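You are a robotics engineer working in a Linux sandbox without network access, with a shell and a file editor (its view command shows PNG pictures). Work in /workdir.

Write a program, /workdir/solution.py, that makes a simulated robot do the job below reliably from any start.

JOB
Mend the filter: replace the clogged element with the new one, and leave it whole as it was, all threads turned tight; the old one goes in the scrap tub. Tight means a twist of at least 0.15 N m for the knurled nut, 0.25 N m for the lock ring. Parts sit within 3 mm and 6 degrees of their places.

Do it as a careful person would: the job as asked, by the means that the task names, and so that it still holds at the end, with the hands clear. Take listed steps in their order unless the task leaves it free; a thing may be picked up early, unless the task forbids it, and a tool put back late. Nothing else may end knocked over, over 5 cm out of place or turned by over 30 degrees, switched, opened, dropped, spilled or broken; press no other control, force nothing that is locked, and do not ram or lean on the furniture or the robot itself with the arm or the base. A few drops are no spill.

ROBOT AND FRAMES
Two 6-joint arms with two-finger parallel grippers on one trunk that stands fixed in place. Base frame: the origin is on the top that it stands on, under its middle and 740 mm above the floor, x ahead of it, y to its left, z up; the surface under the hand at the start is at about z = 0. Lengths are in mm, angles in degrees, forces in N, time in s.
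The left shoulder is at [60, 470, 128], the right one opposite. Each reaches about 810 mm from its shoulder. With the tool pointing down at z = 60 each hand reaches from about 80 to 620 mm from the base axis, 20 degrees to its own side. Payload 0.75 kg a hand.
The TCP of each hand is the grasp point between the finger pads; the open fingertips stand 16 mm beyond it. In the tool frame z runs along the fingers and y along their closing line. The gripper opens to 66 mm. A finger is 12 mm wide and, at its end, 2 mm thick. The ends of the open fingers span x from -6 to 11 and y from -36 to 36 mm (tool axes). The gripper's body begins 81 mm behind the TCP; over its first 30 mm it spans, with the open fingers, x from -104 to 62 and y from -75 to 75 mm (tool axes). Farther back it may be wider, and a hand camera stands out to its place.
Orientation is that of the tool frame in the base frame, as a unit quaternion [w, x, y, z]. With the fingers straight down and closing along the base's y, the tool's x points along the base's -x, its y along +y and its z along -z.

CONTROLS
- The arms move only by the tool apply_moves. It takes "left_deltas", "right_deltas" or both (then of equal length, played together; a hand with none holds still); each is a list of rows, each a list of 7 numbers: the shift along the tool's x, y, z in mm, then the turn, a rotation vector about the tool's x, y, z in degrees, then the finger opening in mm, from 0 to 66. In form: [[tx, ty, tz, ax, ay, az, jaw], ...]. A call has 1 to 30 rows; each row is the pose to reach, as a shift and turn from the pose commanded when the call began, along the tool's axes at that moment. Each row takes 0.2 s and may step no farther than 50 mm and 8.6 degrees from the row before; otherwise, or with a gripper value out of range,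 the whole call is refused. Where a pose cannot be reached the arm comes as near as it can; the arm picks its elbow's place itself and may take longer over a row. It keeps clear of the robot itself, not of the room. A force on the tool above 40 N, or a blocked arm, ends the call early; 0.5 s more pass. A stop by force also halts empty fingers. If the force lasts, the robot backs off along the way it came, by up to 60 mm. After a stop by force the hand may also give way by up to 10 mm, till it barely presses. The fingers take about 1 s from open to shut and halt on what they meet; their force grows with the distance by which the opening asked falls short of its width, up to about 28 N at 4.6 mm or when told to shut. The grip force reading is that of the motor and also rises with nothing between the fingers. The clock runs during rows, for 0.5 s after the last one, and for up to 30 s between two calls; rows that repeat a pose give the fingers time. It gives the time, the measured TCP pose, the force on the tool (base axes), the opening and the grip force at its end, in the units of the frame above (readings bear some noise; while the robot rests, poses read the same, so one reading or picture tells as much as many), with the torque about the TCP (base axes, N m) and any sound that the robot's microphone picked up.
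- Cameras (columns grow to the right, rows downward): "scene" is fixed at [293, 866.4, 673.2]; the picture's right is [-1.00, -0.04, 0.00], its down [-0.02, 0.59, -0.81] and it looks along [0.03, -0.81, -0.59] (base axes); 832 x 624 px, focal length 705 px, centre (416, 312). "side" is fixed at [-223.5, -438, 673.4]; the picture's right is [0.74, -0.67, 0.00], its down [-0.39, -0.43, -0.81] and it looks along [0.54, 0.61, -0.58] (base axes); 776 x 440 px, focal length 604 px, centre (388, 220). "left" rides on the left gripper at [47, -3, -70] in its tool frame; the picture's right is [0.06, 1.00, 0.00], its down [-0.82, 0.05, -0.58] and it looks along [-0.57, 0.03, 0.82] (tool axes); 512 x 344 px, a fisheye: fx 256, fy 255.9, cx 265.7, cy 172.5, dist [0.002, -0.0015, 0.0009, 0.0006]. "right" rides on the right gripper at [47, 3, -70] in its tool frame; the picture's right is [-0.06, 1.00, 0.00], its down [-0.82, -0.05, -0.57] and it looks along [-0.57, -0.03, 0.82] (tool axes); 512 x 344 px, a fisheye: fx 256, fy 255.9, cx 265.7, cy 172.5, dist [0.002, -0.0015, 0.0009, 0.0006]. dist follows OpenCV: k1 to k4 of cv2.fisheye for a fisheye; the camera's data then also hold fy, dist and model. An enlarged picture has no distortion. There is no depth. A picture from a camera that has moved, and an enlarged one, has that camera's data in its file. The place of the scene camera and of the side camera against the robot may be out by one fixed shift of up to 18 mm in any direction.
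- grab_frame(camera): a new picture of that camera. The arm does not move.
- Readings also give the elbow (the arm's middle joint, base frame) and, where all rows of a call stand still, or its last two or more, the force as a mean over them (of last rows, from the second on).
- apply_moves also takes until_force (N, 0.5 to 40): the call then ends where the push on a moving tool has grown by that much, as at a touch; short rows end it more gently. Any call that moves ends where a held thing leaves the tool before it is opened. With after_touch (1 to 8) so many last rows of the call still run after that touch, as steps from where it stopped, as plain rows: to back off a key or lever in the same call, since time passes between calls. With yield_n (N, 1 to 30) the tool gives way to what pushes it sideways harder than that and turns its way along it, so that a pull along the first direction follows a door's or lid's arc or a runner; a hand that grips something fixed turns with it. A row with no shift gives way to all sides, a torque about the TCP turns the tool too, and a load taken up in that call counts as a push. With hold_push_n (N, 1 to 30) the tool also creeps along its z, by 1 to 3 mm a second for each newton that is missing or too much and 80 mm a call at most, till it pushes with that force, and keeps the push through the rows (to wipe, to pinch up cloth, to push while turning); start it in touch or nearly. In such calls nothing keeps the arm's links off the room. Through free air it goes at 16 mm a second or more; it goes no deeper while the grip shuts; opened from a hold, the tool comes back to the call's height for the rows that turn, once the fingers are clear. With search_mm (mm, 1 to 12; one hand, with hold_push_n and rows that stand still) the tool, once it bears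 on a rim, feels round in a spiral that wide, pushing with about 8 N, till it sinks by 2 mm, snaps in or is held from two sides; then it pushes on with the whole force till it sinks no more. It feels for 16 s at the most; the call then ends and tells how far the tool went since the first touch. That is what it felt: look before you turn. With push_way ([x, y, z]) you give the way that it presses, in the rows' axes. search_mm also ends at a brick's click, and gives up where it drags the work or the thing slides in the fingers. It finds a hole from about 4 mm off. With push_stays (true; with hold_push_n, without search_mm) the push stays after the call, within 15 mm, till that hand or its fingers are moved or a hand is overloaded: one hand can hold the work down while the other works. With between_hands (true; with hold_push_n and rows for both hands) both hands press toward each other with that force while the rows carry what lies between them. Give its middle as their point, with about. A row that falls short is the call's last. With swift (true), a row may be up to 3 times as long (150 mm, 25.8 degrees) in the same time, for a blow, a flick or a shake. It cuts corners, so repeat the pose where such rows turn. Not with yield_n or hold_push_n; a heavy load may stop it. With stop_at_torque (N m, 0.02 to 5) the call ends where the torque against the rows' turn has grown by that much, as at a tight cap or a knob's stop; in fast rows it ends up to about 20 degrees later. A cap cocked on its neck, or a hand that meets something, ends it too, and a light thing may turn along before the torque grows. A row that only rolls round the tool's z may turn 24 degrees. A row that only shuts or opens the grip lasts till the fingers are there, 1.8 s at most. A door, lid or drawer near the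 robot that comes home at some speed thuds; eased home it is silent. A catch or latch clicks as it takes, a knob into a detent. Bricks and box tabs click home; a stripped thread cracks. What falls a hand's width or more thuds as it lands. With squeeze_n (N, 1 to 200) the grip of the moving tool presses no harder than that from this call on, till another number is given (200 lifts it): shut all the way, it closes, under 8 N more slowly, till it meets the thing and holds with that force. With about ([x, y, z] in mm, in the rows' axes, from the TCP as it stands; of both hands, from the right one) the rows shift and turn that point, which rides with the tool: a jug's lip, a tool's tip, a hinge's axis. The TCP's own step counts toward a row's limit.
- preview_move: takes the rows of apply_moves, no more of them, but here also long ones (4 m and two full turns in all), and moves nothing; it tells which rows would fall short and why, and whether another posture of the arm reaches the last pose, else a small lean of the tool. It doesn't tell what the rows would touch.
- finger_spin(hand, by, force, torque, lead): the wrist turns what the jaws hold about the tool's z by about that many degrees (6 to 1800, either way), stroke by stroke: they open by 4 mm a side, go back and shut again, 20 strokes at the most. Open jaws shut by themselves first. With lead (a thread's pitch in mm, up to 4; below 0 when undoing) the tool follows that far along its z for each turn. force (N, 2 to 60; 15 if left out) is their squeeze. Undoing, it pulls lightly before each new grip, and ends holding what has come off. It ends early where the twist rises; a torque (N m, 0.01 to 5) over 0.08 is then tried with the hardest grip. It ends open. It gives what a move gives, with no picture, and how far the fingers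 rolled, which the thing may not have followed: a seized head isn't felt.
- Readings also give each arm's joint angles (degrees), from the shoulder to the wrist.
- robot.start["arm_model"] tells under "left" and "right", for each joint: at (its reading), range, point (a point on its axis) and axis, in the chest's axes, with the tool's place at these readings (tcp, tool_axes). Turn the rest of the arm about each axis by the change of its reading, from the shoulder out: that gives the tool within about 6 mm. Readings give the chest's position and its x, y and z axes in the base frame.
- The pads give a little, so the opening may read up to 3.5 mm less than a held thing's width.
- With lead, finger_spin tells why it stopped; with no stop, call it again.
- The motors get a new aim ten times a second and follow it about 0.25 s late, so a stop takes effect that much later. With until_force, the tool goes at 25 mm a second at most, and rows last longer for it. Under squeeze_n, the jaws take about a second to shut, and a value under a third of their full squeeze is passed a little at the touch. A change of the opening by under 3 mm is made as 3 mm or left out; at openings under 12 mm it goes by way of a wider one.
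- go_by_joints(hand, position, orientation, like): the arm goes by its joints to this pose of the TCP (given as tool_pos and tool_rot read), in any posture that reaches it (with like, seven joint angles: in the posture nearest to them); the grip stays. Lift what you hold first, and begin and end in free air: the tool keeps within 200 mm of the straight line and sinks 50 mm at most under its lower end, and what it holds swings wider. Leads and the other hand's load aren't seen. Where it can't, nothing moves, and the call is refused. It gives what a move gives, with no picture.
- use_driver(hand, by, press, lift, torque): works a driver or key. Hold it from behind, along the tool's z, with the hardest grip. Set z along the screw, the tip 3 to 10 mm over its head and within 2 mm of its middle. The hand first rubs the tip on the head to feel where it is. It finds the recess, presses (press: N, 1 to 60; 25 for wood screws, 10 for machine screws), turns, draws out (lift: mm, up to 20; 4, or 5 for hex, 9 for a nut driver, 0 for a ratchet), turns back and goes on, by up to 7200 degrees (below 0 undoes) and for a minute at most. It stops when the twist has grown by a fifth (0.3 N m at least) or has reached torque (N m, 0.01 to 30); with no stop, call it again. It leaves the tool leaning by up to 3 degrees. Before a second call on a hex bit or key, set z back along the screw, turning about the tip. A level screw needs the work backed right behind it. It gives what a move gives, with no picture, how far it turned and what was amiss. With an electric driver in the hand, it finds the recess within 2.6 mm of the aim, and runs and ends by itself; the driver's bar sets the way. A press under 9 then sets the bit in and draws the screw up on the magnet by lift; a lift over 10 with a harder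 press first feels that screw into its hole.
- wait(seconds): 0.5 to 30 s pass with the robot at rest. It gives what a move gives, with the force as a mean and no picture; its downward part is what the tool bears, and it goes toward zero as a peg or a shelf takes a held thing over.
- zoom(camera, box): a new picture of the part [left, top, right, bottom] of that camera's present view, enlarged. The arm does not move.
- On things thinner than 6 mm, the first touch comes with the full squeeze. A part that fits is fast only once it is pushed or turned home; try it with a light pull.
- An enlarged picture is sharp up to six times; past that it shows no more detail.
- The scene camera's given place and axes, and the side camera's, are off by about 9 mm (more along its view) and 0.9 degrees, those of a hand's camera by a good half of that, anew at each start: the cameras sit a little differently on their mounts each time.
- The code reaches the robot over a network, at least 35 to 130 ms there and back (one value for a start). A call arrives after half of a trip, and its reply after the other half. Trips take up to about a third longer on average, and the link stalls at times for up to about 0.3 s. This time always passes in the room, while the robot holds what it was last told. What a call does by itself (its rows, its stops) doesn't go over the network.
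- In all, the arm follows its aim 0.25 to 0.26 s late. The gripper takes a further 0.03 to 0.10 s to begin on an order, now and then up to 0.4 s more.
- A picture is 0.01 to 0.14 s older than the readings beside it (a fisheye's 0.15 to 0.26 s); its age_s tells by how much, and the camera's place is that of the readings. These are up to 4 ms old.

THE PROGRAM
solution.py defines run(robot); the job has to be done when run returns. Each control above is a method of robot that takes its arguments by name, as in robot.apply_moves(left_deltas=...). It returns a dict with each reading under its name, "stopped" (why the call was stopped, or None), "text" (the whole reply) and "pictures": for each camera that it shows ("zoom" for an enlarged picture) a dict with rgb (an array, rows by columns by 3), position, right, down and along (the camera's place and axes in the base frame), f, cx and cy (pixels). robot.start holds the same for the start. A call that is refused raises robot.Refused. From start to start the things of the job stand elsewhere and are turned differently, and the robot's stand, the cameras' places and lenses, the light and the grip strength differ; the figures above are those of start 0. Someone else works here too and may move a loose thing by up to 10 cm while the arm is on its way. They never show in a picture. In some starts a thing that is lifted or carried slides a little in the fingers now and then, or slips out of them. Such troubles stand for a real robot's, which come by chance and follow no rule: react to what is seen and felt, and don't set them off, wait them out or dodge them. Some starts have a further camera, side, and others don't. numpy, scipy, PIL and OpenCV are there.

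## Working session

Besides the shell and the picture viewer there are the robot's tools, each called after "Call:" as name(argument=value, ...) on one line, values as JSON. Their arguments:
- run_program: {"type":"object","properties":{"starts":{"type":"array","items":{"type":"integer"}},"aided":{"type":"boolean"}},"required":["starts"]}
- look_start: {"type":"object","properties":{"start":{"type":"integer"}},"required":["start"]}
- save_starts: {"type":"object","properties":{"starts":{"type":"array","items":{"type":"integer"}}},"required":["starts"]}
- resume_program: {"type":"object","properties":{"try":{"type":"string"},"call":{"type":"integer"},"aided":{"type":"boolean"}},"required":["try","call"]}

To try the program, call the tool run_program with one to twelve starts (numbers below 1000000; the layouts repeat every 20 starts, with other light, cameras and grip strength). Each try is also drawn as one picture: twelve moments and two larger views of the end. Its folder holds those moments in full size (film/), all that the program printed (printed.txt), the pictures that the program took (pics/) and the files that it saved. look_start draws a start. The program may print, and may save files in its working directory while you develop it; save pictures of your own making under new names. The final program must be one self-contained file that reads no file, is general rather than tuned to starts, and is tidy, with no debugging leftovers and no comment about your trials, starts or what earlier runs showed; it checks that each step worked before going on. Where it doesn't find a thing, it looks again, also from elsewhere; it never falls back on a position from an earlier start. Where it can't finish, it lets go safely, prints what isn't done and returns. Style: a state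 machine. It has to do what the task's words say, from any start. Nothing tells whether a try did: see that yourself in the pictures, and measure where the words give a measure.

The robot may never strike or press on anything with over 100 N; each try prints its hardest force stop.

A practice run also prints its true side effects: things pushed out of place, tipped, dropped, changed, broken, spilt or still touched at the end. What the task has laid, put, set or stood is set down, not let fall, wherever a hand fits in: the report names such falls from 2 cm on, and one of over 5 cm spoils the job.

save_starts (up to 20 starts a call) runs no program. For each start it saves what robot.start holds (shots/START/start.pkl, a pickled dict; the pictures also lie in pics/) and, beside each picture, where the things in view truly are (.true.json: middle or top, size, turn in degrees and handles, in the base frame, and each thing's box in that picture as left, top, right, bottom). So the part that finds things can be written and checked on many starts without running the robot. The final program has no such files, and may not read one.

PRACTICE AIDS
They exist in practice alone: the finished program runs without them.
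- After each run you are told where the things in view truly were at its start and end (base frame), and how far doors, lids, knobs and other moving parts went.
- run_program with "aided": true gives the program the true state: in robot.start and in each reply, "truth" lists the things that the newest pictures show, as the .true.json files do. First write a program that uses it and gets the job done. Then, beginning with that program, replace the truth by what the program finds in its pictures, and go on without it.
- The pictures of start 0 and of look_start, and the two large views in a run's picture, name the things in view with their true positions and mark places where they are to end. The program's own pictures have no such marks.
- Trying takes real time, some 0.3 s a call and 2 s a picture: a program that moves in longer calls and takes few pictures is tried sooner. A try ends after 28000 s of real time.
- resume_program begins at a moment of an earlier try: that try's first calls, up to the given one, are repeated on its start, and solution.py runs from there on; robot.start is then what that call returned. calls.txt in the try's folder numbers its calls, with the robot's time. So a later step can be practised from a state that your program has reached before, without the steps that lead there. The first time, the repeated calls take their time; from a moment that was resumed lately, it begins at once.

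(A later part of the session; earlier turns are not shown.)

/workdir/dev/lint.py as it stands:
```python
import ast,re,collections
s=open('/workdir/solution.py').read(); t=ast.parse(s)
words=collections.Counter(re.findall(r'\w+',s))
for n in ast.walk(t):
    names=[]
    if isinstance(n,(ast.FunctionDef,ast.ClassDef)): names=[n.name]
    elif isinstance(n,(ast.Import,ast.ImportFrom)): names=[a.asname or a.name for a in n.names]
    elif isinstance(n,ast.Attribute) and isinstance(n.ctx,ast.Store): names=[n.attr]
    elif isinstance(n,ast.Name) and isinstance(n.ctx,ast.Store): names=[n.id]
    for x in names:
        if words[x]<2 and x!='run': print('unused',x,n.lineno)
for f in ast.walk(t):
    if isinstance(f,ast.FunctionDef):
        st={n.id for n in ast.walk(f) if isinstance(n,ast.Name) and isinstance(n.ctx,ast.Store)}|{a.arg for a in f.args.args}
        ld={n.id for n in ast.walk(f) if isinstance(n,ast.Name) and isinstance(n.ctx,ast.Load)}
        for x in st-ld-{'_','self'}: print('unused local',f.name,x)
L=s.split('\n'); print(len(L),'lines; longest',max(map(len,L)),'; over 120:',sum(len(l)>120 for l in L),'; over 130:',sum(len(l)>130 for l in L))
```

Call:
run_program(starts=[100,101,102,103,104,105,106,107,108,109,110,111])

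```text
start 100: the program ran to its end; ended at 1561 s after 899 calls; force stops 0; side effects: none; picture: runs/036_start100/film.png
truly, at the start (base frame, mm): swirl vane middle [320.0, 150.0, 76.0], turned -90.0 degrees; new element middle [428.0, -16.0, 18.0], turned 24.0 degrees; baffle disc middle [320.0, 150.0, 133.0], turned -90.0 degrees; clear filter bowl middle [320.0, 150.0, 120.0], turned -90.0 degrees; knurled nut middle [320.0, 150.0, 145.0], turned -90.0 degrees; lock ring middle [320.0, 150.0, 64.0], turned -90.0 degrees; bowl guard middle [320.0, 150.0, 121.0], turned -90.0 degrees; clogged element middle [320.0, 150.0, 100.0], turned -90.0 degrees; scrap tub top [350.0, -180.0, 4.0], turned -90.0 degrees; scrap tub middle [350.0, -180.0, 23.0], turned -90.0 degrees; leaflet middle [584.0, 282.0, 133.0], turned -106.0 degrees
truly, at the end (base frame, mm): swirl vane middle [320.0, 150.0, 76.0], turned -90.0 degrees; new element middle [321.0, 150.0, 100.0], turned 18.0 degrees; end seal middle [320.0, 150.0, 122.0], turned -87.0 degrees; baffle disc middle [321.0, 150.0, 133.0], turned -90.0 degrees; clear filter bowl middle [320.0, 150.0, 120.0], turned -86.0 degrees; lock ring middle [320.0, 150.0, 64.0], turned -23.0 degrees; bowl guard middle [320.0, 150.0, 121.0], turned -86.0 degrees; clogged element middle [350.0, -178.0, 22.0], turned -136.0 degrees; scrap tub top [350.0, -180.0, 4.0], turned -90.0 degrees; scrap tub middle [350.0, -180.0, 23.0], turned -90.0 degrees; leaflet middle [584.0, 282.0, 133.0], turned -106.0 degrees
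The filter is mended.

start 101: the program ran to its end; ended at 1562 s after 923 calls; force stops 0; side effects: none; picture: runs/036_start101/film.png
truly, at the start (base frame, mm): swirl vane middle [320.0, 150.0, 76.0], turned -90.0 degrees; new element middle [502.0, 22.0, 18.0], turned -47.0 degrees; end seal middle [320.0, 150.0, 122.0], turned -90.0 degrees; baffle disc middle [320.0, 150.0, 133.0], turned -90.0 degrees; clear filter bowl middle [320.0, 150.0, 120.0], turned -90.0 degrees; knurled nut middle [320.0, 150.0, 145.0], turned -90.0 degrees; lock ring middle [320.0, 150.0, 64.0], turned -90.0 degrees; bowl guard middle [320.0, 150.0, 121.0], turned -90.0 degrees; clogged element middle [320.0, 150.0, 100.0], turned -90.0 degrees; scrap tub top [263.0, -40.0, 4.0], turned -78.0 degrees; scrap tub middle [263.0, -40.0, 23.0], turned -78.0 degrees; leaflet middle [648.0, 140.0, 133.0], turned -90.0 degrees
truly, at the end (base frame, mm): swirl vane middle [320.0, 150.0, 76.0], turned -90.0 degrees; new element middle [321.0, 150.0, 100.0], turned -33.0 degrees; end seal middle [320.0, 149.0, 122.0], turned -90.0 degrees; baffle disc middle [320.0, 149.0, 133.0], turned -90.0 degrees; clear filter bowl middle [320.0, 150.0, 120.0], turned -87.0 degrees; lock ring middle [320.0, 150.0, 64.0], turned -19.0 degrees; bowl guard middle [320.0, 150.0, 121.0], turned -89.0 degrees; clogged element middle [263.0, -39.0, 22.0], turned -107.0 degrees; scrap tub top [263.0, -40.0, 4.0], turned -78.0 degrees
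The filter is mended.

start 102: the program ran to its end; ended at 1660 s after 933 calls; force stops 0; side effects: none; picture: runs/036_start102/film.png
truly, at the start (base frame, mm): swirl vane middle [320.0, 50.0, 76.0], turned -90.0 degrees; new element middle [342.0, -95.0, 18.0], turned -78.0 degrees; end seal middle [320.0, 50.0, 122.0], turned -90.0 degrees; baffle disc middle [320.0, 50.0, 133.0], turned -90.0 degrees; clear filter bowl middle [320.0, 50.0, 120.0], turned -90.0 degrees; knurled nut middle [320.0, 50.0, 145.0], turned -90.0 degrees; lock ring middle [320.0, 50.0, 64.0], turned -90.0 degrees; bowl guard middle [320.0, 50.0, 121.0], turned -90.0 degrees; clogged element middle [320.0, 50.0, 100.0], turned -90.0 degrees; scrap tub top [212.0, -105.0, 4.0], turned 136.0 degrees; scrap tub middle [212.0, -105.0, 23.0], turned 136.0 degrees; leaflet middle [534.0, -73.0, 133.0], turned -91.0 degrees
truly, at the end (base frame, mm): swirl vane middle [320.0, 49.0, 76.0], turned -90.0 degrees; new element middle [320.0, 49.0, 100.0], turned 11.0 degrees; end seal middle [319.0, 50.0, 122.0], turned -81.0 degrees; baffle disc middle [320.0, 50.0, 133.0], turned -86.0 degrees; clear filter bowl middle [321.0, 50.0, 120.0], turned -91.0 degrees; knurled nut middle [320.0, 50.0, 145.0], turned 98.0 degrees; lock ring middle [320.0, 50.0, 64.0], turned -14.0 degrees; bowl guard middle [320.0, 50.0, 121.0], turned -91.0 degrees; clogged element middle [213.0, -108.0, 22.0], turned -75.0 degrees; scrap tub top [212.0, -105.0, 4.0], turned 136.0 degrees; scrap tub middle [212.0, -105.0, 23.0], turned 136.0 degrees
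The filter is mended.

start 103: the program ran to its end; ended at 1469 s after 847 calls; force stops 0; side effects: none; picture: runs/036_start103/film.png
truly, at the start (base frame, mm): swirl vane middle [270.0, 100.0, 76.0], turned -90.0 degrees; new element middle [158.0, 20.0, 18.0], turned 154.0 degrees; clear filter bowl middle [270.0, 100.0, 120.0], turned -90.0 degrees; knurled nut middle [270.0, 100.0, 145.0], turned -90.0 degrees; lock ring middle [270.0, 100.0, 64.0], turned -90.0 degrees; bowl guard middle [270.0, 100.0, 121.0], turned -90.0 degrees; clogged element middle [270.0, 100.0, 100.0], turned -90.0 degrees; scrap tub top [290.0, -96.0, 4.0], turned -95.0 degrees; leaflet middle [561.0, 122.0, 133.0], turned -70.0 degrees; air hose parcel middle [620.0, -430.0, 45.0], turned -85.0 degrees
truly, at the end (base frame, mm): swirl vane middle [270.0, 100.0, 76.0], turned -90.0 degrees; new element middle [270.0, 100.0, 100.0], turned 172.0 degrees; end seal middle [270.0, 99.0, 122.0], turned -83.0 degrees; baffle disc middle [271.0, 100.0, 133.0], turned -83.0 degrees; clear filter bowl middle [270.0, 100.0, 120.0], turned -91.0 degrees; knurled nut middle [270.0, 100.0, 145.0], turned 97.0 degrees; lock ring middle [270.0, 100.0, 64.0], turned -26.0 degrees; bowl guard middle [270.0, 100.0, 121.0], turned -90.0 degrees; clogged element middle [294.0, -100.0, 22.0], turned -81.0 degrees; scrap tub top [290.0, -96.0, 4.0], turned -95.0 degrees; air hose parcel middle [620.0, -430.0, 45.0], turned -85.0 degrees; scrap tub middle [290.0, -96.0, 23.0], turned -95.0 degrees; leaflet middle [561.0, 122.0, 133.0], turned -70.0 degrees
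The filter is mended.

start 104: the program ran to its end; ended at 1665 s after 936 calls; force stops 0; side effects: none; picture: runs/036_start104/film.png
truly, at the start (base frame, mm): swirl vane middle [320.0, 50.0, 76.0], turned -90.0 degrees; new element middle [292.0, -149.0, 18.0], turned -142.0 degrees; end seal middle [320.0, 50.0, 122.0], turned -90.0 degrees; baffle disc middle [320.0, 50.0, 133.0], turned -90.0 degrees; clear filter bowl middle [320.0, 50.0, 120.0], turned -90.0 degrees; lock ring middle [320.0, 50.0, 64.0], turned -90.0 degrees; bowl guard middle [320.0, 50.0, 121.0], turned -90.0 degrees; clogged element middle [320.0, 50.0, 100.0], turned -90.0 degrees; scrap tub top [350.0, -280.0, 4.0], turned -90.0 degrees; scrap tub middle [350.0, -280.0, 23.0], turned -90.0 degrees
truly, at the end (base frame, mm): swirl vane middle [320.0, 50.0, 76.0], turned -90.0 degrees; new element middle [320.0, 50.0, 100.0], turned -107.0 degrees; end seal middle [320.0, 49.0, 122.0], turned -89.0 degrees; baffle disc middle [320.0, 49.0, 133.0], turned -89.0 degrees; clear filter bowl middle [320.0, 50.0, 120.0], turned -90.0 degrees; knurled nut middle [320.0, 50.0, 145.0], turned 100.0 degrees; lock ring middle [320.0, 50.0, 64.0], turned -25.0 degrees; bowl guard middle [320.0, 50.0, 121.0], turned -91.0 degrees; clogged element middle [353.0, -279.0, 22.0], turned -160.0 degrees; scrap tub top [350.0, -280.0, 4.0], turned -90.0 degrees; scrap tub middle [350.0, -280.0, 23.0], turned -90.0 degrees
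The filter is mended.

start 105: the program ran to its end; ended at 1468 s after 832 calls; force stops 0; side effects: none; picture: runs/036_start105/film.png
truly, at the start (base frame, mm): swirl vane middle [270.0, 150.0, 76.0], turned -90.0 degrees; new element middle [329.0, -39.0, 18.0], turned -111.0 degrees; baffle disc middle [270.0, 150.0, 133.0], turned -90.0 degrees; clear filter bowl middle [270.0, 150.0, 120.0], turned -90.0 degrees; knurled nut middle [270.0, 150.0, 145.0], turned -90.0 degrees; lock ring middle [270.0, 150.0, 64.0], turned -90.0 degrees; bowl guard middle [270.0, 150.0, 121.0], turned -90.0 degrees; clogged element middle [270.0, 150.0, 100.0], turned -90.0 degrees; scrap tub top [214.0, -9.0, 4.0], turned -86.0 degrees; leaflet middle [549.0, 222.0, 133.0], turned -107.0 degrees; air hose parcel middle [620.0, -380.0, 45.0], turned -85.0 degrees; scrap tub middle [214.0, -9.0, 23.0], turned -86.0 degrees
truly, at the end (base frame, mm): swirl vane middle [270.0, 150.0, 76.0], turned -90.0 degrees; new element middle [270.0, 150.0, 100.0], turned -158.0 degrees; end seal middle [270.0, 149.0, 122.0], turned -87.0 degrees; baffle disc middle [270.0, 150.0, 133.0], turned -67.0 degrees; clear filter bowl middle [270.0, 150.0, 120.0], turned -90.0 degrees; knurled nut middle [270.0, 150.0, 145.0], turned 99.0 degrees; lock ring middle [270.0, 150.0, 64.0], turned -12.0 degrees; bowl guard middle [270.0, 150.0, 121.0], turned -90.0 degrees; clogged element middle [213.0, -11.0, 22.0], turned -89.0 degrees; scrap tub top [214.0, -9.0, 4.0], turned -85.0 degrees; leaflet middle [549.0, 222.0, 133.0], turned -107.0 degrees; air hose parcel middle [620.0, -380.0, 45.0], turned -85.0 degrees
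The filter is mended.

start 106: the program ran to its end; ended at 1671 s after 972 calls; force stops 0; side effects: none; picture: runs/036_start106/film.png
truly, at the start (base frame, mm): swirl vane middle [320.0, 150.0, 76.0], turned -90.0 degrees; new element middle [247.0, -110.0, 18.0], turned 129.0 degrees; baffle disc middle [320.0, 150.0, 133.0], turned -90.0 degrees; clear filter bowl middle [320.0, 150.0, 120.0], turned -90.0 degrees; knurled nut middle [320.0, 150.0, 145.0], turned -90.0 degrees; lock ring middle [320.0, 150.0, 64.0], turned -90.0 degrees; bowl guard middle [320.0, 150.0, 121.0], turned -90.0 degrees; clogged element middle [320.0, 150.0, 100.0], turned -90.0 degrees; scrap tub top [350.0, -180.0, 4.0], turned -90.0 degrees; scrap tub middle [350.0, -180.0, 23.0], turned -90.0 degrees; leaflet middle [585.0, 54.0, 133.0], turned -79.0 degrees
truly, at the end (base frame, mm): swirl vane middle [320.0, 150.0, 76.0], turned -90.0 degrees; new element middle [320.0, 150.0, 100.0], turned 118.0 degrees; end seal middle [320.0, 149.0, 122.0], turned -101.0 degrees; baffle disc middle [320.0, 150.0, 133.0], turned -91.0 degrees; clear filter bowl middle [320.0, 150.0, 120.0], turned -88.0 degrees; knurled nut middle [320.0, 150.0, 145.0], turned 118.0 degrees; lock ring middle [320.0, 150.0, 64.0], turned -19.0 degrees; bowl guard middle [320.0, 150.0, 121.0], turned -87.0 degrees; clogged element middle [351.0, -178.0, 22.0], turned -151.0 degrees; scrap tub top [350.0, -180.0, 4.0], turned -90.0 degrees; scrap tub middle [350.0, -180.0, 23.0], turned -90.0 degrees
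Setback in put_aside: stopped in row 17 (left hand): the held thing left the tool; the commanded pose is now the measured one
The filter is mended.

start 107: the program ran to its end; ended at 1474 s after 870 calls; force stops 0; side effects: none; picture: runs/036_start107/film.png
truly, at the start (base frame, mm): swirl vane middle [270.0, 150.0, 76.0], turned -90.0 degrees; new element middle [136.0, 17.0, 18.0], turned 59.0 degrees; clear filter bowl middle [270.0, 150.0, 120.0], turned -90.0 degrees; knurled nut middle [270.0, 150.0, 145.0], turned -90.0 degrees; lock ring middle [270.0, 150.0, 64.0], turned -90.0 degrees; bowl guard middle [270.0, 150.0, 121.0], turned -90.0 degrees; clogged element middle [270.0, 150.0, 100.0], turned -90.0 degrees; scrap tub top [352.0, 4.0, 4.0], turned -166.0 degrees; scrap tub middle [352.0, 4.0, 23.0], turned -166.0 degrees; leaflet middle [615.0, 255.0, 133.0], turned -81.0 degrees; air hose parcel middle [620.0, -380.0, 45.0], turned -85.0 degrees
truly, at the end (base frame, mm): swirl vane middle [270.0, 150.0, 76.0], turned -89.0 degrees; new element middle [270.0, 149.0, 100.0], turned 82.0 degrees; end seal middle [270.0, 150.0, 122.0], turned -78.0 degrees; baffle disc middle [270.0, 149.0, 133.0], turned -89.0 degrees; clear filter bowl middle [270.0, 150.0, 120.0], turned -88.0 degrees; knurled nut middle [270.0, 150.0, 145.0], turned 115.0 degrees; lock ring middle [270.0, 150.0, 64.0], turned -59.0 degrees; bowl guard middle [270.0, 150.0, 121.0], turned -90.0 degrees; clogged element middle [350.0, 1.0, 22.0], turned -91.0 degrees; scrap tub top [352.0, 4.0, 4.0], turned -166.0 degrees; leaflet middle [615.0, 255.0, 133.0], turned -81.0 degrees; air hose parcel middle [620.0, -380.0, 45.0], turned -85.0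 degrees
The filter is mended.

start 108: the program ran to its end; ended at 1678 s after 969 calls; force stops 0; side effects: none; picture: runs/036_start108/film.png
truly, at the start (base frame, mm): swirl vane middle [320.0, 50.0, 76.0], turned -90.0 degrees; new element middle [267.0, -33.0, 18.0], turned 105.0 degrees; end seal middle [320.0, 50.0, 122.0], turned -90.0 degrees; baffle disc middle [320.0, 50.0, 133.0], turned -90.0 degrees; clear filter bowl middle [320.0, 50.0, 120.0], turned -90.0 degrees; lock ring middle [320.0, 50.0, 64.0], turned -90.0 degrees; bowl guard middle [320.0, 50.0, 121.0], turned -90.0 degrees; clogged element middle [320.0, 50.0, 100.0], turned -90.0 degrees; scrap tub top [388.0, -167.0, 4.0], turned -150.0 degrees; scrap tub middle [388.0, -167.0, 23.0], turned -150.0 degrees
truly, at the end (base frame, mm): swirl vane middle [320.0, 50.0, 76.0], turned -90.0 degrees; new element middle [320.0, 50.0, 100.0], turned 143.0 degrees; end seal middle [320.0, 50.0, 122.0], turned -82.0 degrees; baffle disc middle [319.0, 50.0, 133.0], turned -80.0 degrees; clear filter bowl middle [320.0, 50.0, 120.0], turned -91.0 degrees; knurled nut middle [320.0, 50.0, 145.0], turned 106.0 degrees; lock ring middle [320.0, 50.0, 64.0], turned -27.0 degrees; bowl guard middle [320.0, 50.0, 121.0], turned -93.0 degrees; clogged element middle [389.0, -164.0, 22.0], turned -125.0 degrees; scrap tub top [388.0, -167.0, 4.0], turned -151.0 degrees; scrap tub middle [388.0, -167.0, 23.0], turned -151.0 degrees
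The filter is mended.

start 109: the program ran to its end; ended at 1649 s after 925 calls; force stops 0; side effects: none; picture: runs/036_start109/film.png
truly, at the start (base frame, mm): swirl vane middle [270.0, 150.0, 76.0], turned -90.0 degrees; new element middle [263.0, 0.0, 18.0], turned 100.0 degrees; end seal middle [270.0, 150.0, 122.0], turned -90.0 degrees; baffle disc middle [270.0, 150.0, 133.0], turned -90.0 degrees; clear filter bowl middle [270.0, 150.0, 120.0], turned -90.0 degrees; knurled nut middle [270.0, 150.0, 145.0], turned -90.0 degrees; lock ring middle [270.0, 150.0, 64.0], turned -90.0 degrees; bowl guard middle [270.0, 150.0, 121.0], turned -90.0 degrees; clogged element middle [270.0, 150.0, 100.0], turned -90.0 degrees; scrap tub top [300.0, -180.0, 4.0], turned -90.0 degrees; scrap tub middle [300.0, -180.0, 23.0], turned -90.0 degrees; leaflet middle [574.0, 88.0, 133.0], turned -80.0 degrees
truly, at the end (base frame, mm): swirl vane middle [270.0, 150.0, 76.0], turned -90.0 degrees; new element middle [270.0, 149.0, 100.0], turned 109.0 degrees; end seal middle [269.0, 150.0, 122.0], turned -93.0 degrees; baffle disc middle [270.0, 150.0, 133.0], turned -89.0 degrees; clear filter bowl middle [270.0, 150.0, 120.0], turned -88.0 degrees; knurled nut middle [270.0, 150.0, 145.0], turned 102.0 degrees; lock ring middle [270.0, 150.0, 64.0], turned -7.0 degrees; bowl guard middle [270.0, 150.0, 121.0], turned -91.0 degrees; clogged element middle [302.0, -176.0, 22.0], turned -97.0 degrees; scrap tub top [300.0, -180.0, 4.0], turned -90.0 degrees; scrap tub middle [300.0, -180.0, 23.0], turned -90.0 degrees; air hose parcel middle [620.0, -380.0, 45.0], turned -85.0 degrees
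The filter is mended.

start 110: the program ran to its end; ended at 1593 s after 918 calls; force stops 0; side effects: none; picture: runs/036_start110/film.png
truly, at the start (base frame, mm): swirl vane middle [320.0, 150.0, 76.0], turned -90.0 degrees; new element middle [282.0, -29.0, 18.0], turned -33.0 degrees; baffle disc middle [320.0, 150.0, 133.0], turned -90.0 degrees; clear filter bowl middle [320.0, 150.0, 120.0], turned -90.0 degrees; knurled nut middle [320.0, 150.0, 145.0], turned -90.0 degrees; lock ring middle [320.0, 150.0, 64.0], turned -90.0 degrees; bowl guard middle [320.0, 150.0, 121.0], turned -90.0 degrees; clogged element middle [320.0, 150.0, 100.0], turned -90.0 degrees; scrap tub top [350.0, -180.0, 4.0], turned -90.0 degrees; scrap tub middle [350.0, -180.0, 23.0], turned -90.0 degrees; leaflet middle [579.0, 191.0, 133.0], turned -76.0 degrees
truly, at the end (base frame, mm): swirl vane middle [321.0, 150.0, 76.0], turned -90.0 degrees; new element middle [321.0, 150.0, 100.0], turned -18.0 degrees; end seal middle [320.0, 149.0, 122.0], turned -89.0 degrees; baffle disc middle [321.0, 150.0, 133.0], turned -91.0 degrees; clear filter bowl middle [320.0, 149.0, 120.0], turned -86.0 degrees; knurled nut middle [320.0, 150.0, 145.0], turned 119.0 degrees; lock ring middle [320.0, 150.0, 64.0], turned -18.0 degrees; bowl guard middle [320.0, 150.0, 121.0], turned -89.0 degrees; clogged element middle [351.0, -179.0, 22.0], turned -137.0 degrees; scrap tub top [350.0, -180.0, 4.0], turned -90.0 degrees; scrap tub middle [350.0, -180.0, 23.0], turned -90.0 degrees; leaflet middle [579.0, 191.0, 133.0], turned -76.0 degrees
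The filter is mended.

start 111: the program ran to its end; ended at 1609 s after 892 calls; force stops 0; side effects: none; picture: runs/036_start111/film.png
truly, at the start (base frame, mm): swirl vane middle [320.0, 150.0, 76.0], turned -90.0 degrees; new element middle [265.0, 28.0, 18.0], turned 149.0 degrees; clear filter bowl middle [320.0, 150.0, 120.0], turned -90.0 degrees; knurled nut middle [320.0, 150.0, 145.0], turned -90.0 degrees; lock ring middle [320.0, 150.0, 64.0], turned -90.0 degrees; bowl guard middle [320.0, 150.0, 121.0], turned -90.0 degrees; clogged element middle [320.0, 150.0, 100.0], turned -90.0 degrees; scrap tub top [350.0, -180.0, 4.0], turned -90.0 degrees; leaflet middle [546.0, 264.0, 133.0], turned -85.0 degrees; scrap tub middle [350.0, -180.0, 23.0], turned -90.0 degrees
truly, at the end (base frame, mm): swirl vane middle [320.0, 149.0, 76.0], turned -90.0 degrees; new element middle [320.0, 149.0, 100.0], turned 163.0 degrees; end seal middle [320.0, 150.0, 122.0], turned -61.0 degrees; baffle disc middle [320.0, 149.0, 133.0], turned -90.0 degrees; clear filter bowl middle [320.0, 149.0, 120.0], turned -87.0 degrees; knurled nut middle [320.0, 150.0, 145.0], turned 109.0 degrees; lock ring middle [320.0, 150.0, 64.0], turned -13.0 degrees; bowl guard middle [320.0, 150.0, 121.0], turned -90.0 degrees; clogged element middle [354.0, -177.0, 22.0], turned -144.0 degrees; scrap tub top [350.0, -180.0, 4.0], turned -90.0 degrees; leaflet middle [546.0, 264.0, 133.0], turned -85.0 degrees; scrap tub middle [350.0, -180.0, 23.0], turned -90.0 degrees
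The filter is mended.
```

```bash
cd /workdir && cmp solution.py bak/final_036.py && cat src/*.py | cmp - solution.py && echo same; python3 dev/lint.py | head -60; ls runs | tail -20; wc -l solution.py
```

```text
same
unused local check_grip foot
1829 lines; longest 147 ; over 120: 41 ; over 130: 11
032_start47
032_start48
032_start53
032_start55
032_start9
033_start46
034_start53
035_start9
036_start100
036_start101
036_start102
036_start103
036_start104
036_start105
036_start106
036_start107
036_start108
036_start109
036_start110
036_start111
1828 solution.py
```

```bash
cd /workdir && for s in 100 101 106; do echo == $s; ls runs/036_start$s; cat runs/036_start$s/printed.txt | tail -30; done
```

```text
== 100
calls.txt
film
film.png
pics
printed.txt
solution.py
The filter is mended.
== 101
calls.txt
film
film.png
pics
printed.txt
solution.py
The filter is mended.
== 106
calls.txt
film
film.png
pics
printed.txt
solution.py
Setback in put_aside: stopped in row 17 (left hand): the held thing left the tool; the commanded pose is now the measured one
The filter is mended.
```

View /workdir/runs/036_start100/film.png

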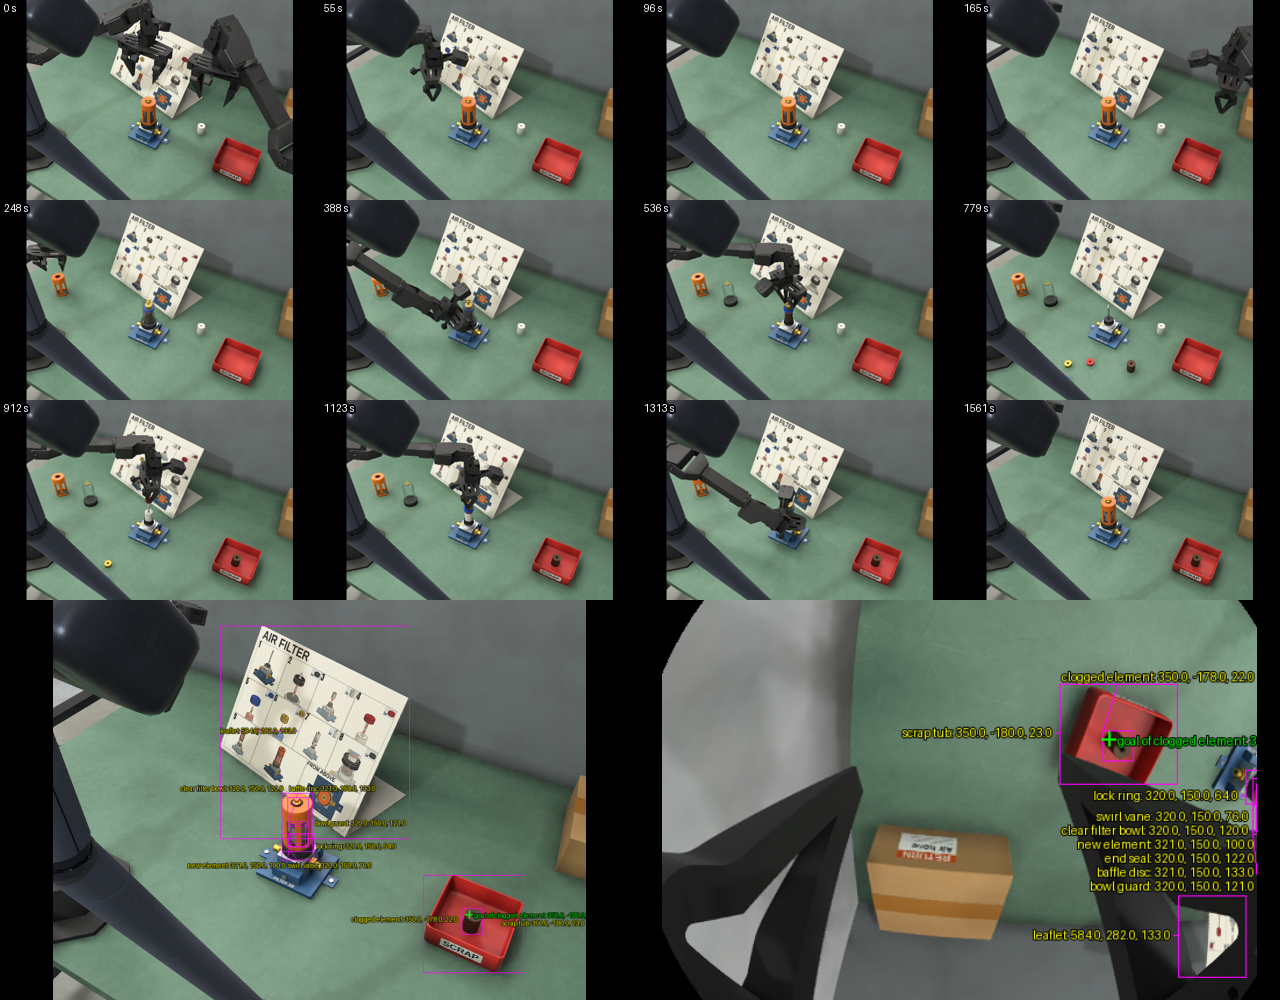

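View /workdir/runs/036_start101/film.png

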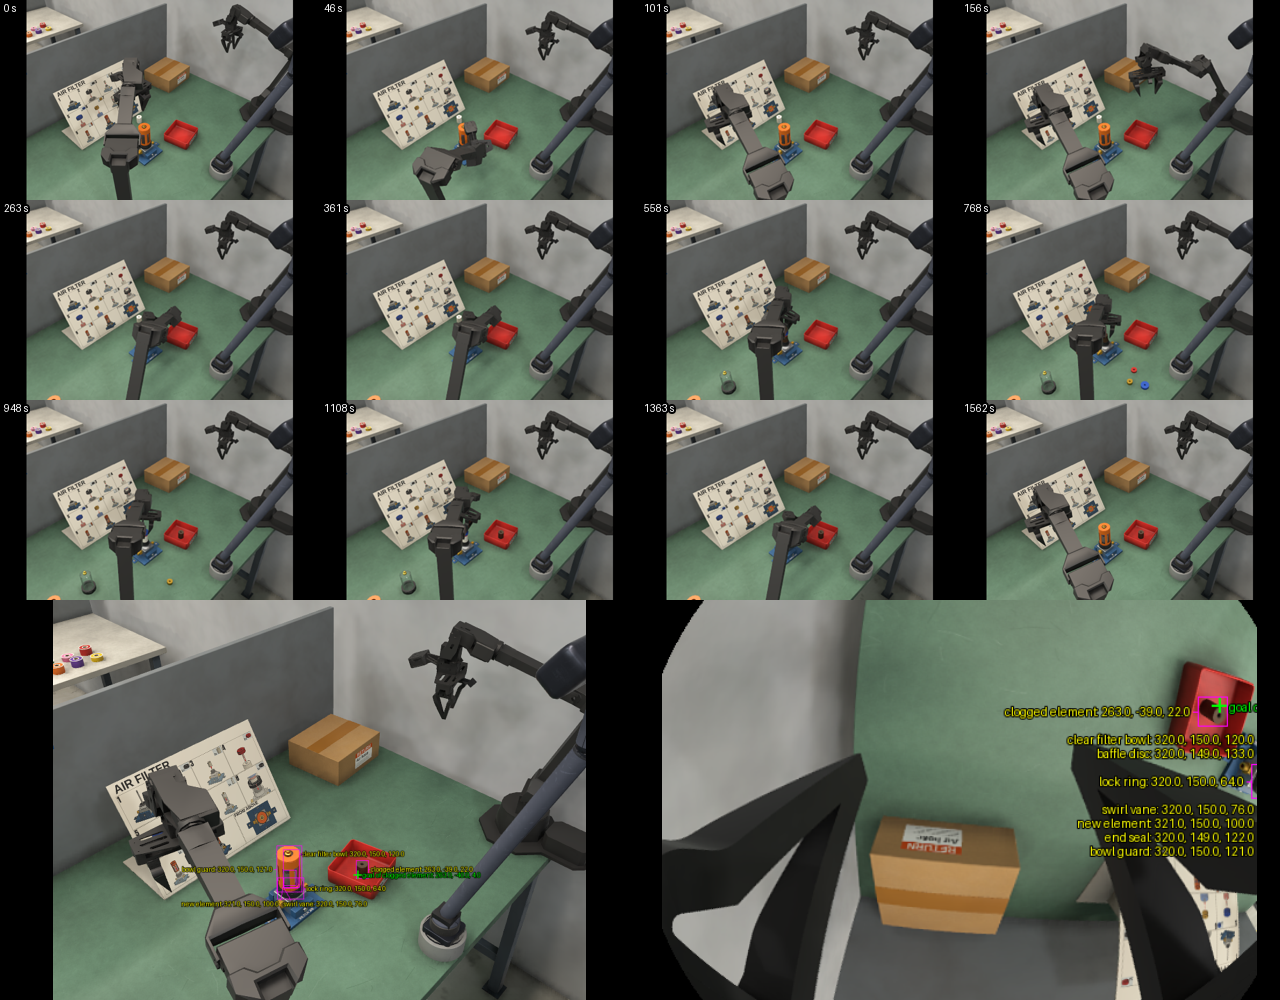

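View /workdir/runs/036_start106/film.png

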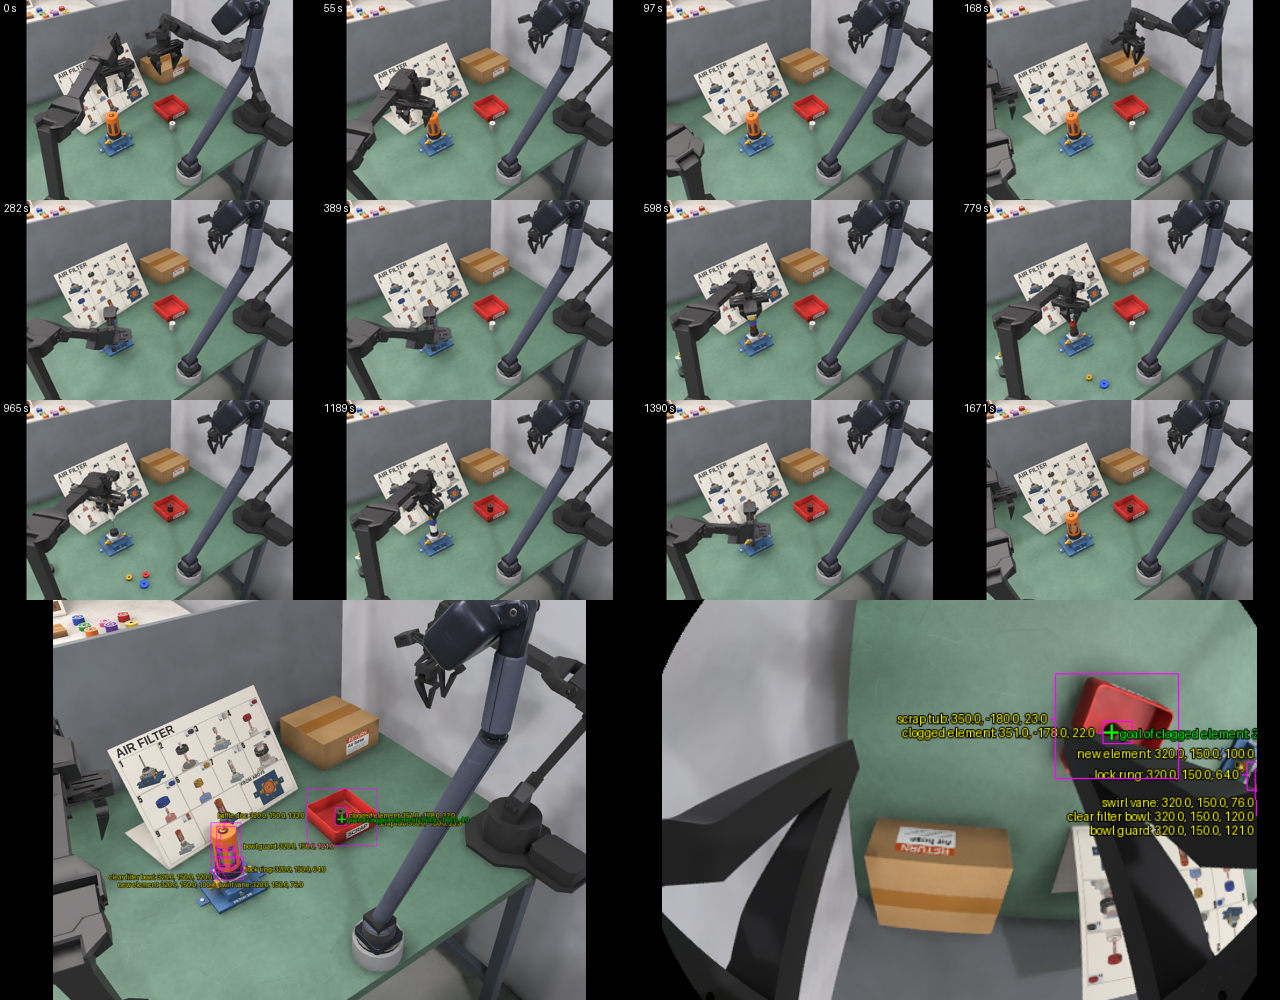

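```bash
cd /workdir && cat src/a_geom.py src/b_vision.py
```

```text
"""Replaces the clogged element of the air filter.

A state machine (Job) takes the filter apart, swaps the element and builds the filter up again. The hand cameras
first measure the arms' own errors on the filter; after that all poses are true ones, in mm and degrees.
"""
import heapq
import re
from collections import Counter, namedtuple
from contextlib import contextmanager, suppress
from itertools import product

import cv2
import numpy as np

UP = np.array([0., 0., 1.])
UPRIGHT = np.eye(3)
DOWN = np.diag([-1., 1., -1.])      # the tool with its fingers straight down
OPEN = 66.
HARDEST = 200       # a squeeze that sets the grip no limit

Pose = namedtuple('Pose', 'p R')


class Setback(Exception):
    """A step did not work."""


# ---------------------------------------------------------------- geometry

def turn(vec):
    """Rotation matrix of a rotation vector in degrees."""
    return cv2.Rodrigues(np.radians(np.asarray(vec, float)))[0]


def turn_of(R):
    """Rotation vector, in degrees, of a rotation matrix."""
    w = np.array([R[2, 1] - R[1, 2], R[0, 2] - R[2, 0], R[1, 0] - R[0, 1]]) / 2
    s, c = np.linalg.norm(w), (np.trace(R) - 1) / 2
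    if s < 1e-6 and c < 0:
        return np.degrees(cv2.Rodrigues(R)[0].ravel())
    return np.degrees(w * np.arctan2(s, c) / max(s, 1e-12))


def from_quat(q):
    w, *v = np.array(q, float) / np.linalg.norm(q)
    s = np.linalg.norm(v)
    return turn(np.array(v) * np.degrees(2 * np.arctan2(s, w)) / max(s, 1e-12))


def to_quat(R):
    v = np.radians(turn_of(R))
    a = np.linalg.norm(v)
    return [float(np.cos(a / 2)), *map(float, v * np.sin(a / 2) / max(a, 1e-12))]


def nearest_rotation(M):
    U, _, V = np.linalg.svd(M)
    return U @ V


def facing(yaw, tilt=0., roll=0.):
    """Tool orientation with the fingers down, raised by tilt toward the heading yaw, and rolled about themselves."""
    return turn([0, 0, yaw]) @ turn([0, -tilt, 0]) @ turn([0, 0, roll]) @ DOWN


def plumb(R):
    """The nearest tool orientation with the fingers straight down."""
    return turn(unit(np.cross(UP, R[:, 2])) * np.degrees(np.arccos(np.clip(-R[2, 2], -1, 1)))) @ R


def heading(v):
    return float(np.degrees(np.arctan2(v[1], v[0])))


def along(yaw):
    return np.array([np.cos(np.radians(yaw)), np.sin(np.radians(yaw)), 0.])


def wrap(angle):
    return (angle + 180) % 360 - 180


def unit(v):
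    return v / (np.linalg.norm(v, axis=-1, keepdims=True) + 1e-12)


def at(xy, z):
    return np.array([xy[0], xy[1], z], float)


def flat(v):
    """Horizontal length."""
    return np.hypot(v[..., 0], v[..., 1])


def standing(p):
    return Pose(p, UPRIGHT)


def stands(pose):
    return pose.R[2, 2] > 0.7


def around(count):
    """Horizontal unit vectors, evenly spread."""
    angles = np.arange(count) * 2 * np.pi / count
    return np.c_[np.cos(angles), np.sin(angles), np.zeros(count)]


def table_grid(step):
    x, y = np.mgrid[-90:800:step, -600:800:step]
    return np.dstack([x, y, 0 * x]).astype(float)


def solve(residual, x, sigma, soft=None, centre=None, rounds=4):
    """Gauss-Newton fit with a prior of width sigma; residuals beyond soft count ever less.

    Returns the fit and its information matrix."""
    x, sigma = np.array(x, float), np.asarray(sigma, float)
    centre = np.zeros(len(x)) if centre is None else centre
    steps = np.diag(np.minimum(sigma, 1) * 0.01)
    for _ in range(rounds):
        r = residual(x)
        J = np.array([(residual(x + d) - r) / d.sum() for d in steps]).T
        w = np.ones(len(r)) if soft is None else 1 / (1 + (r / soft) ** 2)
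        H = J.T @ (J * w[:, None]) + np.diag(sigma ** -2.)
        x = x - np.linalg.solve(H, J.T @ (w * r) + (x - centre) / sigma ** 2)
    return x, H


class Chain:
    """Kinematics of one arm, from the model that the robot gives."""

    def __init__(self, model, chest):
        self.live = [k for k, a in enumerate(model['axis']) if any(a)]
        self.home = np.array(model['at'])[self.live]
        self.range = np.array(model['range'])[self.live]
        self.points = np.array(model['point'])[self.live] + chest
        self.axes = unit(np.array(model['axis'])[self.live])
        self.tcp = np.array(model['tcp']) + chest
        self.tool = nearest_rotation(np.array(model['tool_axes']).T)
        self.shoulder = self.points[1]

    def frames(self, q):
        R, t, points, axes = np.eye(3), np.zeros(3), [], []
        for point, axis, angle in zip(self.points, self.axes, q - self.home):
            points.append(R @ point + t)
            axes.append(R @ axis)
            Q = turn(axis * angle)
            t, R = t + R @ (point - Q @ point), R @ Q
        return R @ self.tcp + t, R @ self.tool, np.array(points), np.array(axes)

    def pose(self, q):
        return Pose(*self.frames(q)[:2])

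    def joints(self, p, R, q):
        """Joint angles near q for the pose, or None if there are none."""
        for _ in range(40):
            p1, R1, points, axes = self.frames(q)
            e = np.r_[p - p1, 3 * turn_of(R @ R1.T)]
            if np.abs(e).max() < 0.005:
                return q
            J = np.r_[np.radians(np.cross(axes, p1 - points)).T, 3 * axes.T]
            dq = np.linalg.solve(J.T @ J + 1e-3 * np.eye(6), J.T @ e)
            q = q + dq * min(1, 20 / np.abs(dq).max())
        return None

    def weight(self, q):
        """Rough gravity torque on each joint, in N m."""
        p, R, P, A = self.frames(q)
        masses = ((0.8, 0.3 * P[1] + 0.7 * P[2], 2), (0.8, (P[2] + P[4]) / 2, 3), (0.9, p - R @ [15, 0, 105], 6))
        torque = np.zeros(6)
        for mass, c, n in masses:
            d = (c - P[:n]) * mass * 9.81e-3
            torque[:n] += d[:, 0] * A[:n, 1] - d[:, 1] * A[:n, 0]
        return torque


# ---------------------------------------------------------------- pictures

# Colours as tests on log red/green (u), log blue/green (v) and log brightness (w), each against the table's, and on
# hue and chroma, the angle and the distance from white. Glare marks the pixels whose red is cut off.
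Tones = namedtuple('Tones', 'u v w hue chroma glare')
COLOURS = {
    'table': lambda t: (np.hypot(t.u, t.v) < 0.13) & (t.w > -0.8),
    'black': lambda t: t.w < -0.75,
    'dim': lambda t: t.w < -0.4,
    'white': lambda t: (t.chroma < 0.14) & (t.w > -0.45),
    'blue': lambda t: (t.v > 0.25) & (t.u < 0.15),
    'deep blue': lambda t: (t.v > 0.53) & (t.u < 0.15),
    'orange': lambda t: (t.chroma > 0.2) & (t.hue < -28) & (t.hue > -68 - 14 * t.glare),
    'brass': lambda t: (t.chroma > 0.25) & (t.hue < -68) & (t.hue > -115),
    'red': lambda t: (t.chroma > 0.36) & (np.abs(t.hue) < 18),
    'brown': lambda t: (t.u > 0.31) & (t.u < 0.66) & (np.abs(t.v) < 0.2) & (t.w < 0) | (t.w < -0.75) & (t.u > 0.1),
}


class Camera:
    """Projection of one picture."""

    def __init__(self, picture):
        self.f = picture['f']
        self.centre = np.array([picture['cx'], picture['cy']]) - 0.5
        self.size = np.array(picture['rgb'].shape[1::-1])
        self.fisheye = picture.get('model') == 'fisheye'
        self.p = np.array(picture['position'], float)
        self.R = nearest_rotation(np.array([picture['right'], picture['down'], picture['along']]).T)

    def project(self, points):
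        d = (points - self.p) @ self.R
        if self.fisheye:
            r = np.hypot(d[..., :1], d[..., 1:2]) + 1e-9
            return self.centre + self.f * d[..., :2] / r * np.arctan2(r, d[..., 2:])
        return self.centre + self.f * d[..., :2] / np.maximum(d[..., 2:], 1)

    def shows(self, pixels, margin=0):
        return ((pixels >= margin) & (pixels <= self.size - 1 - margin)).all(-1)


class View(Camera):
    """A picture with its colours classed."""

    def __init__(self, picture):
        super().__init__(picture)
        self.image = picture['rgb'].astype(np.float32)
        log = np.log(cv2.GaussianBlur(self.image, (0, 0), 0.8) + 8)
        tones = np.dstack([log[..., 0] - log[..., 1], log[..., 2] - log[..., 1], log[..., 1]])
        green = (tones[..., 0] < -0.12) & (np.abs(tones[..., 1] + 0.15) < 0.25) & (tones[..., 2] > 3.7)
        u, v, w = (tones - (np.median(tones[green], axis=0) if green.sum() > 50 else [-0.3, -0.2, 4.7])).transpose(2, 0, 1)
        self.tones = Tones(u, v, w, np.degrees(np.arctan2(v - 0.1, u - 0.24)), np.hypot(v - 0.1, u - 0.24), self.image[..., 0] > 245)
        self.masks = {}

    def mask(self, name):
        """Pixels of a colour, as 'blue' or 'not blue'."""
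        if name not in self.masks:
            if name.startswith('not '):
                self.masks[name] = 1 - self.mask(name[4:])
            else:
                self.masks[name] = COLOURS[name](self.tones).astype(np.float32)
        return self.masks[name]

    @staticmethod
    def sample(image, pixels):
        xy = pixels.reshape(-1, 2).astype(np.float32)
        rows = np.resize(xy, (len(xy) // 1000 + 1, 1000, 2))
        values = cv2.remap(image, rows, None, cv2.INTER_LINEAR, borderMode=cv2.BORDER_CONSTANT)
        return values.reshape(-1, *image.shape[2:])[:len(xy)].reshape(*pixels.shape[:-1], *image.shape[2:])

    def colour_at(self, name, points):
        return self.sample(self.mask(name), self.project(points))

    def edges(self, pixels, normals, inside, outside, reach):
        """Shifts along the normals to the edge between two colours, and where there is one."""
        steps = np.arange(-reach - 6, reach + 6.01, 0.5)
        lines = pixels[:, None] + normals[:, None] * steps[:, None]
        k = np.arange(12, len(steps) - 12)
        a, b = (np.cumsum(self.sample(self.mask(c), lines), 1) for c in (inside, outside))
        fits = np.minimum(a[:, k - 3] - a[:, k - 9], b[:, k + 9] - b[:, k + 3]) > 3.6
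        rgb = self.sample(self.image, lines)
        contrast = np.linalg.norm(rgb[:, k + 2] - rgb[:, k - 2], axis=2)
        best = k[np.argmax(fits * (contrast + 20) * (1 - 0.3 * np.abs(steps[k]) / reach), 1)]
        profile = rgb[np.arange(len(best))[:, None], best[:, None] + np.arange(-7, 8)]
        inner = profile[:, :4].mean(1, keepdims=True)
        jump = profile[:, -4:].mean(1, keepdims=True) - inner
        share = ((profile[:, 3:12] - inner) * jump).sum(2) / ((jump ** 2).sum(2) + 1e-6)
        shifts = steps[best] + (4.5 - np.clip(share, 0, 1).sum(1)) / 2
        return shifts, fits.any(1) & self.shows(pixels + normals * shifts[:, None], 6)


# ---------------------------------------------------------------- outlines

class Edge:
    """Points along an outline, with tangents, outward directions and the colours on its two sides."""

    def __init__(self, points, tangents, outward, inside, outside):
        self.points = points
        self.tangents, self.outward = (np.broadcast_to(v, points.shape) for v in (tangents, outward))
        self.inside, self.outside = inside, outside

    def where(self, keep):
        return Edge(self.points[keep], self.tangents[keep], self.outward[keep], self.inside, self.outside)


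def line(a, b, outward, count, inside, outside):
    a, b = np.array(a, float), np.array(b, float)
    points = a + (b - a) * (np.arange(count)[:, None] + 0.5) / count
    return Edge(points, unit(b - a), np.array(outward, float), inside, outside)


def circle(radius, z, inside, outside, count=72):
    out = around(count)
    return Edge(radius * out + z * UP, np.cross(UP, out), out, inside, outside)


def facing_eye(edge, eye):
    return ((eye - edge.points) * edge.outward).sum(1) > 0


def cylinder(eye, radius, foot, top, inside, outside):
    """Silhouette of a cylinder about the z axis, seen from eye: its top rim, its foot's rim and its two sides."""
    upper, lower = circle(radius, top, inside, outside), circle(radius, foot, inside, outside)
    edges = [upper.where(facing_eye(upper, eye) != (eye[2] > top)), lower.where(facing_eye(lower, eye) != (eye[2] < foot))]
    if flat(eye) > 1.1 * radius:
        for side in (1, -1):
            out = along(heading(eye) + side * np.degrees(np.arccos(radius / flat(eye))))
            count = int(np.clip((top - foot) / 2, 3, 24))
            edges.append(line(at(radius * out, foot), at(radius * out, top), out, count, inside, outside))
    return edges


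def finger_outline(gap):
    """Silhouette of the two fingertips, in the tool frame."""
    edges = []
    for side in (1, -1):
        y = side * gap / 2
        edges += [line([7.2, y, 16], [-1, y, 16], [0, -side, 0], 12, 'black', 'not black'),
                  line([8.5, y + side * 0.1, 15], [13.1, y + side * 2, 0.3], [1, 0, 0], 12, 'black', 'not black'),
                  line([-2.1, y, 15], [-6, y, -8], [0, -side, 0], 16, 'black', 'not black')]
    return edges


class Fit:
    """Pose of an outline fitted to a view. Shifts count along the frame's axes, turns about its pivot."""

    def __init__(self, view, outline, start, sigma, doubt, frame=UPRIGHT, pivot=0.):
        """Sigma bounds the three shifts and the three turns; edges are sought within doubt mm at first."""
        self.view, self.frame, self.start = view, frame, start
        self.pivot = pivot * start.R[:, 2]
        self.x = np.zeros(6)
        scale = view.f / np.linalg.norm(start.p + self.pivot - view.p)
        widest = max(doubt * scale, 5)
        for reach in np.geomspace(widest, 4, int(np.log2(widest)) + 1).round():
            points, pixels, normals = self.measure(outline, reach)
            noise = max(0.5, reach / 6)
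            self.x, self.information = solve(
                lambda x: ((self.pixels(points, x) - pixels) * normals).sum(1) / noise, self.x, sigma, soft=1, rounds=3)
        self.misses = np.abs(((self.pixels(points, self.x) - pixels) * normals).sum(1))
        self.count = int((self.misses < max(1.5, 0.3 * scale)).sum())
        self.share = self.count / max(self.tried, 1)
        self.p, self.R = self.pose(self.x)

    def pose(self, x):
        p, R = self.start
        Q = turn(self.frame @ x[3:])
        return Pose(p + self.frame @ x[:3] + self.pivot - Q @ self.pivot, Q @ R)

    def pixels(self, points, x):
        p, R = self.pose(x)
        return self.view.project(p + points @ R.T)

    def measure(self, outline, reach):
        p, R = self.pose(self.x)
        found, self.tried = [(np.zeros((0, 3)), np.zeros((0, 2)), np.zeros((0, 2)))], 0
        for edge in outline(R.T @ (self.view.p - p)):
            edge = edge.where(self.view.shows(self.pixels(edge.points, self.x), 6))
            if not len(edge.points):
                continue
            pixels = self.pixels(edge.points, self.x)
            normals = unit(self.pixels(edge.points + 0.1 * edge.tangents, self.x) - pixels)[:, ::-1] * [1, -1]
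            outward = self.pixels(edge.points + 0.1 * edge.outward, self.x) - pixels
            normals *= np.sign((normals * outward).sum(1))[:, None]
            shifts, seen = self.view.edges(pixels, normals, edge.inside, edge.outside, reach)
            found.append((edge.points[seen], (pixels + normals * shifts[:, None])[seen], normals[seen]))
            self.tried += len(pixels)
        return map(np.concatenate, zip(*found))
```

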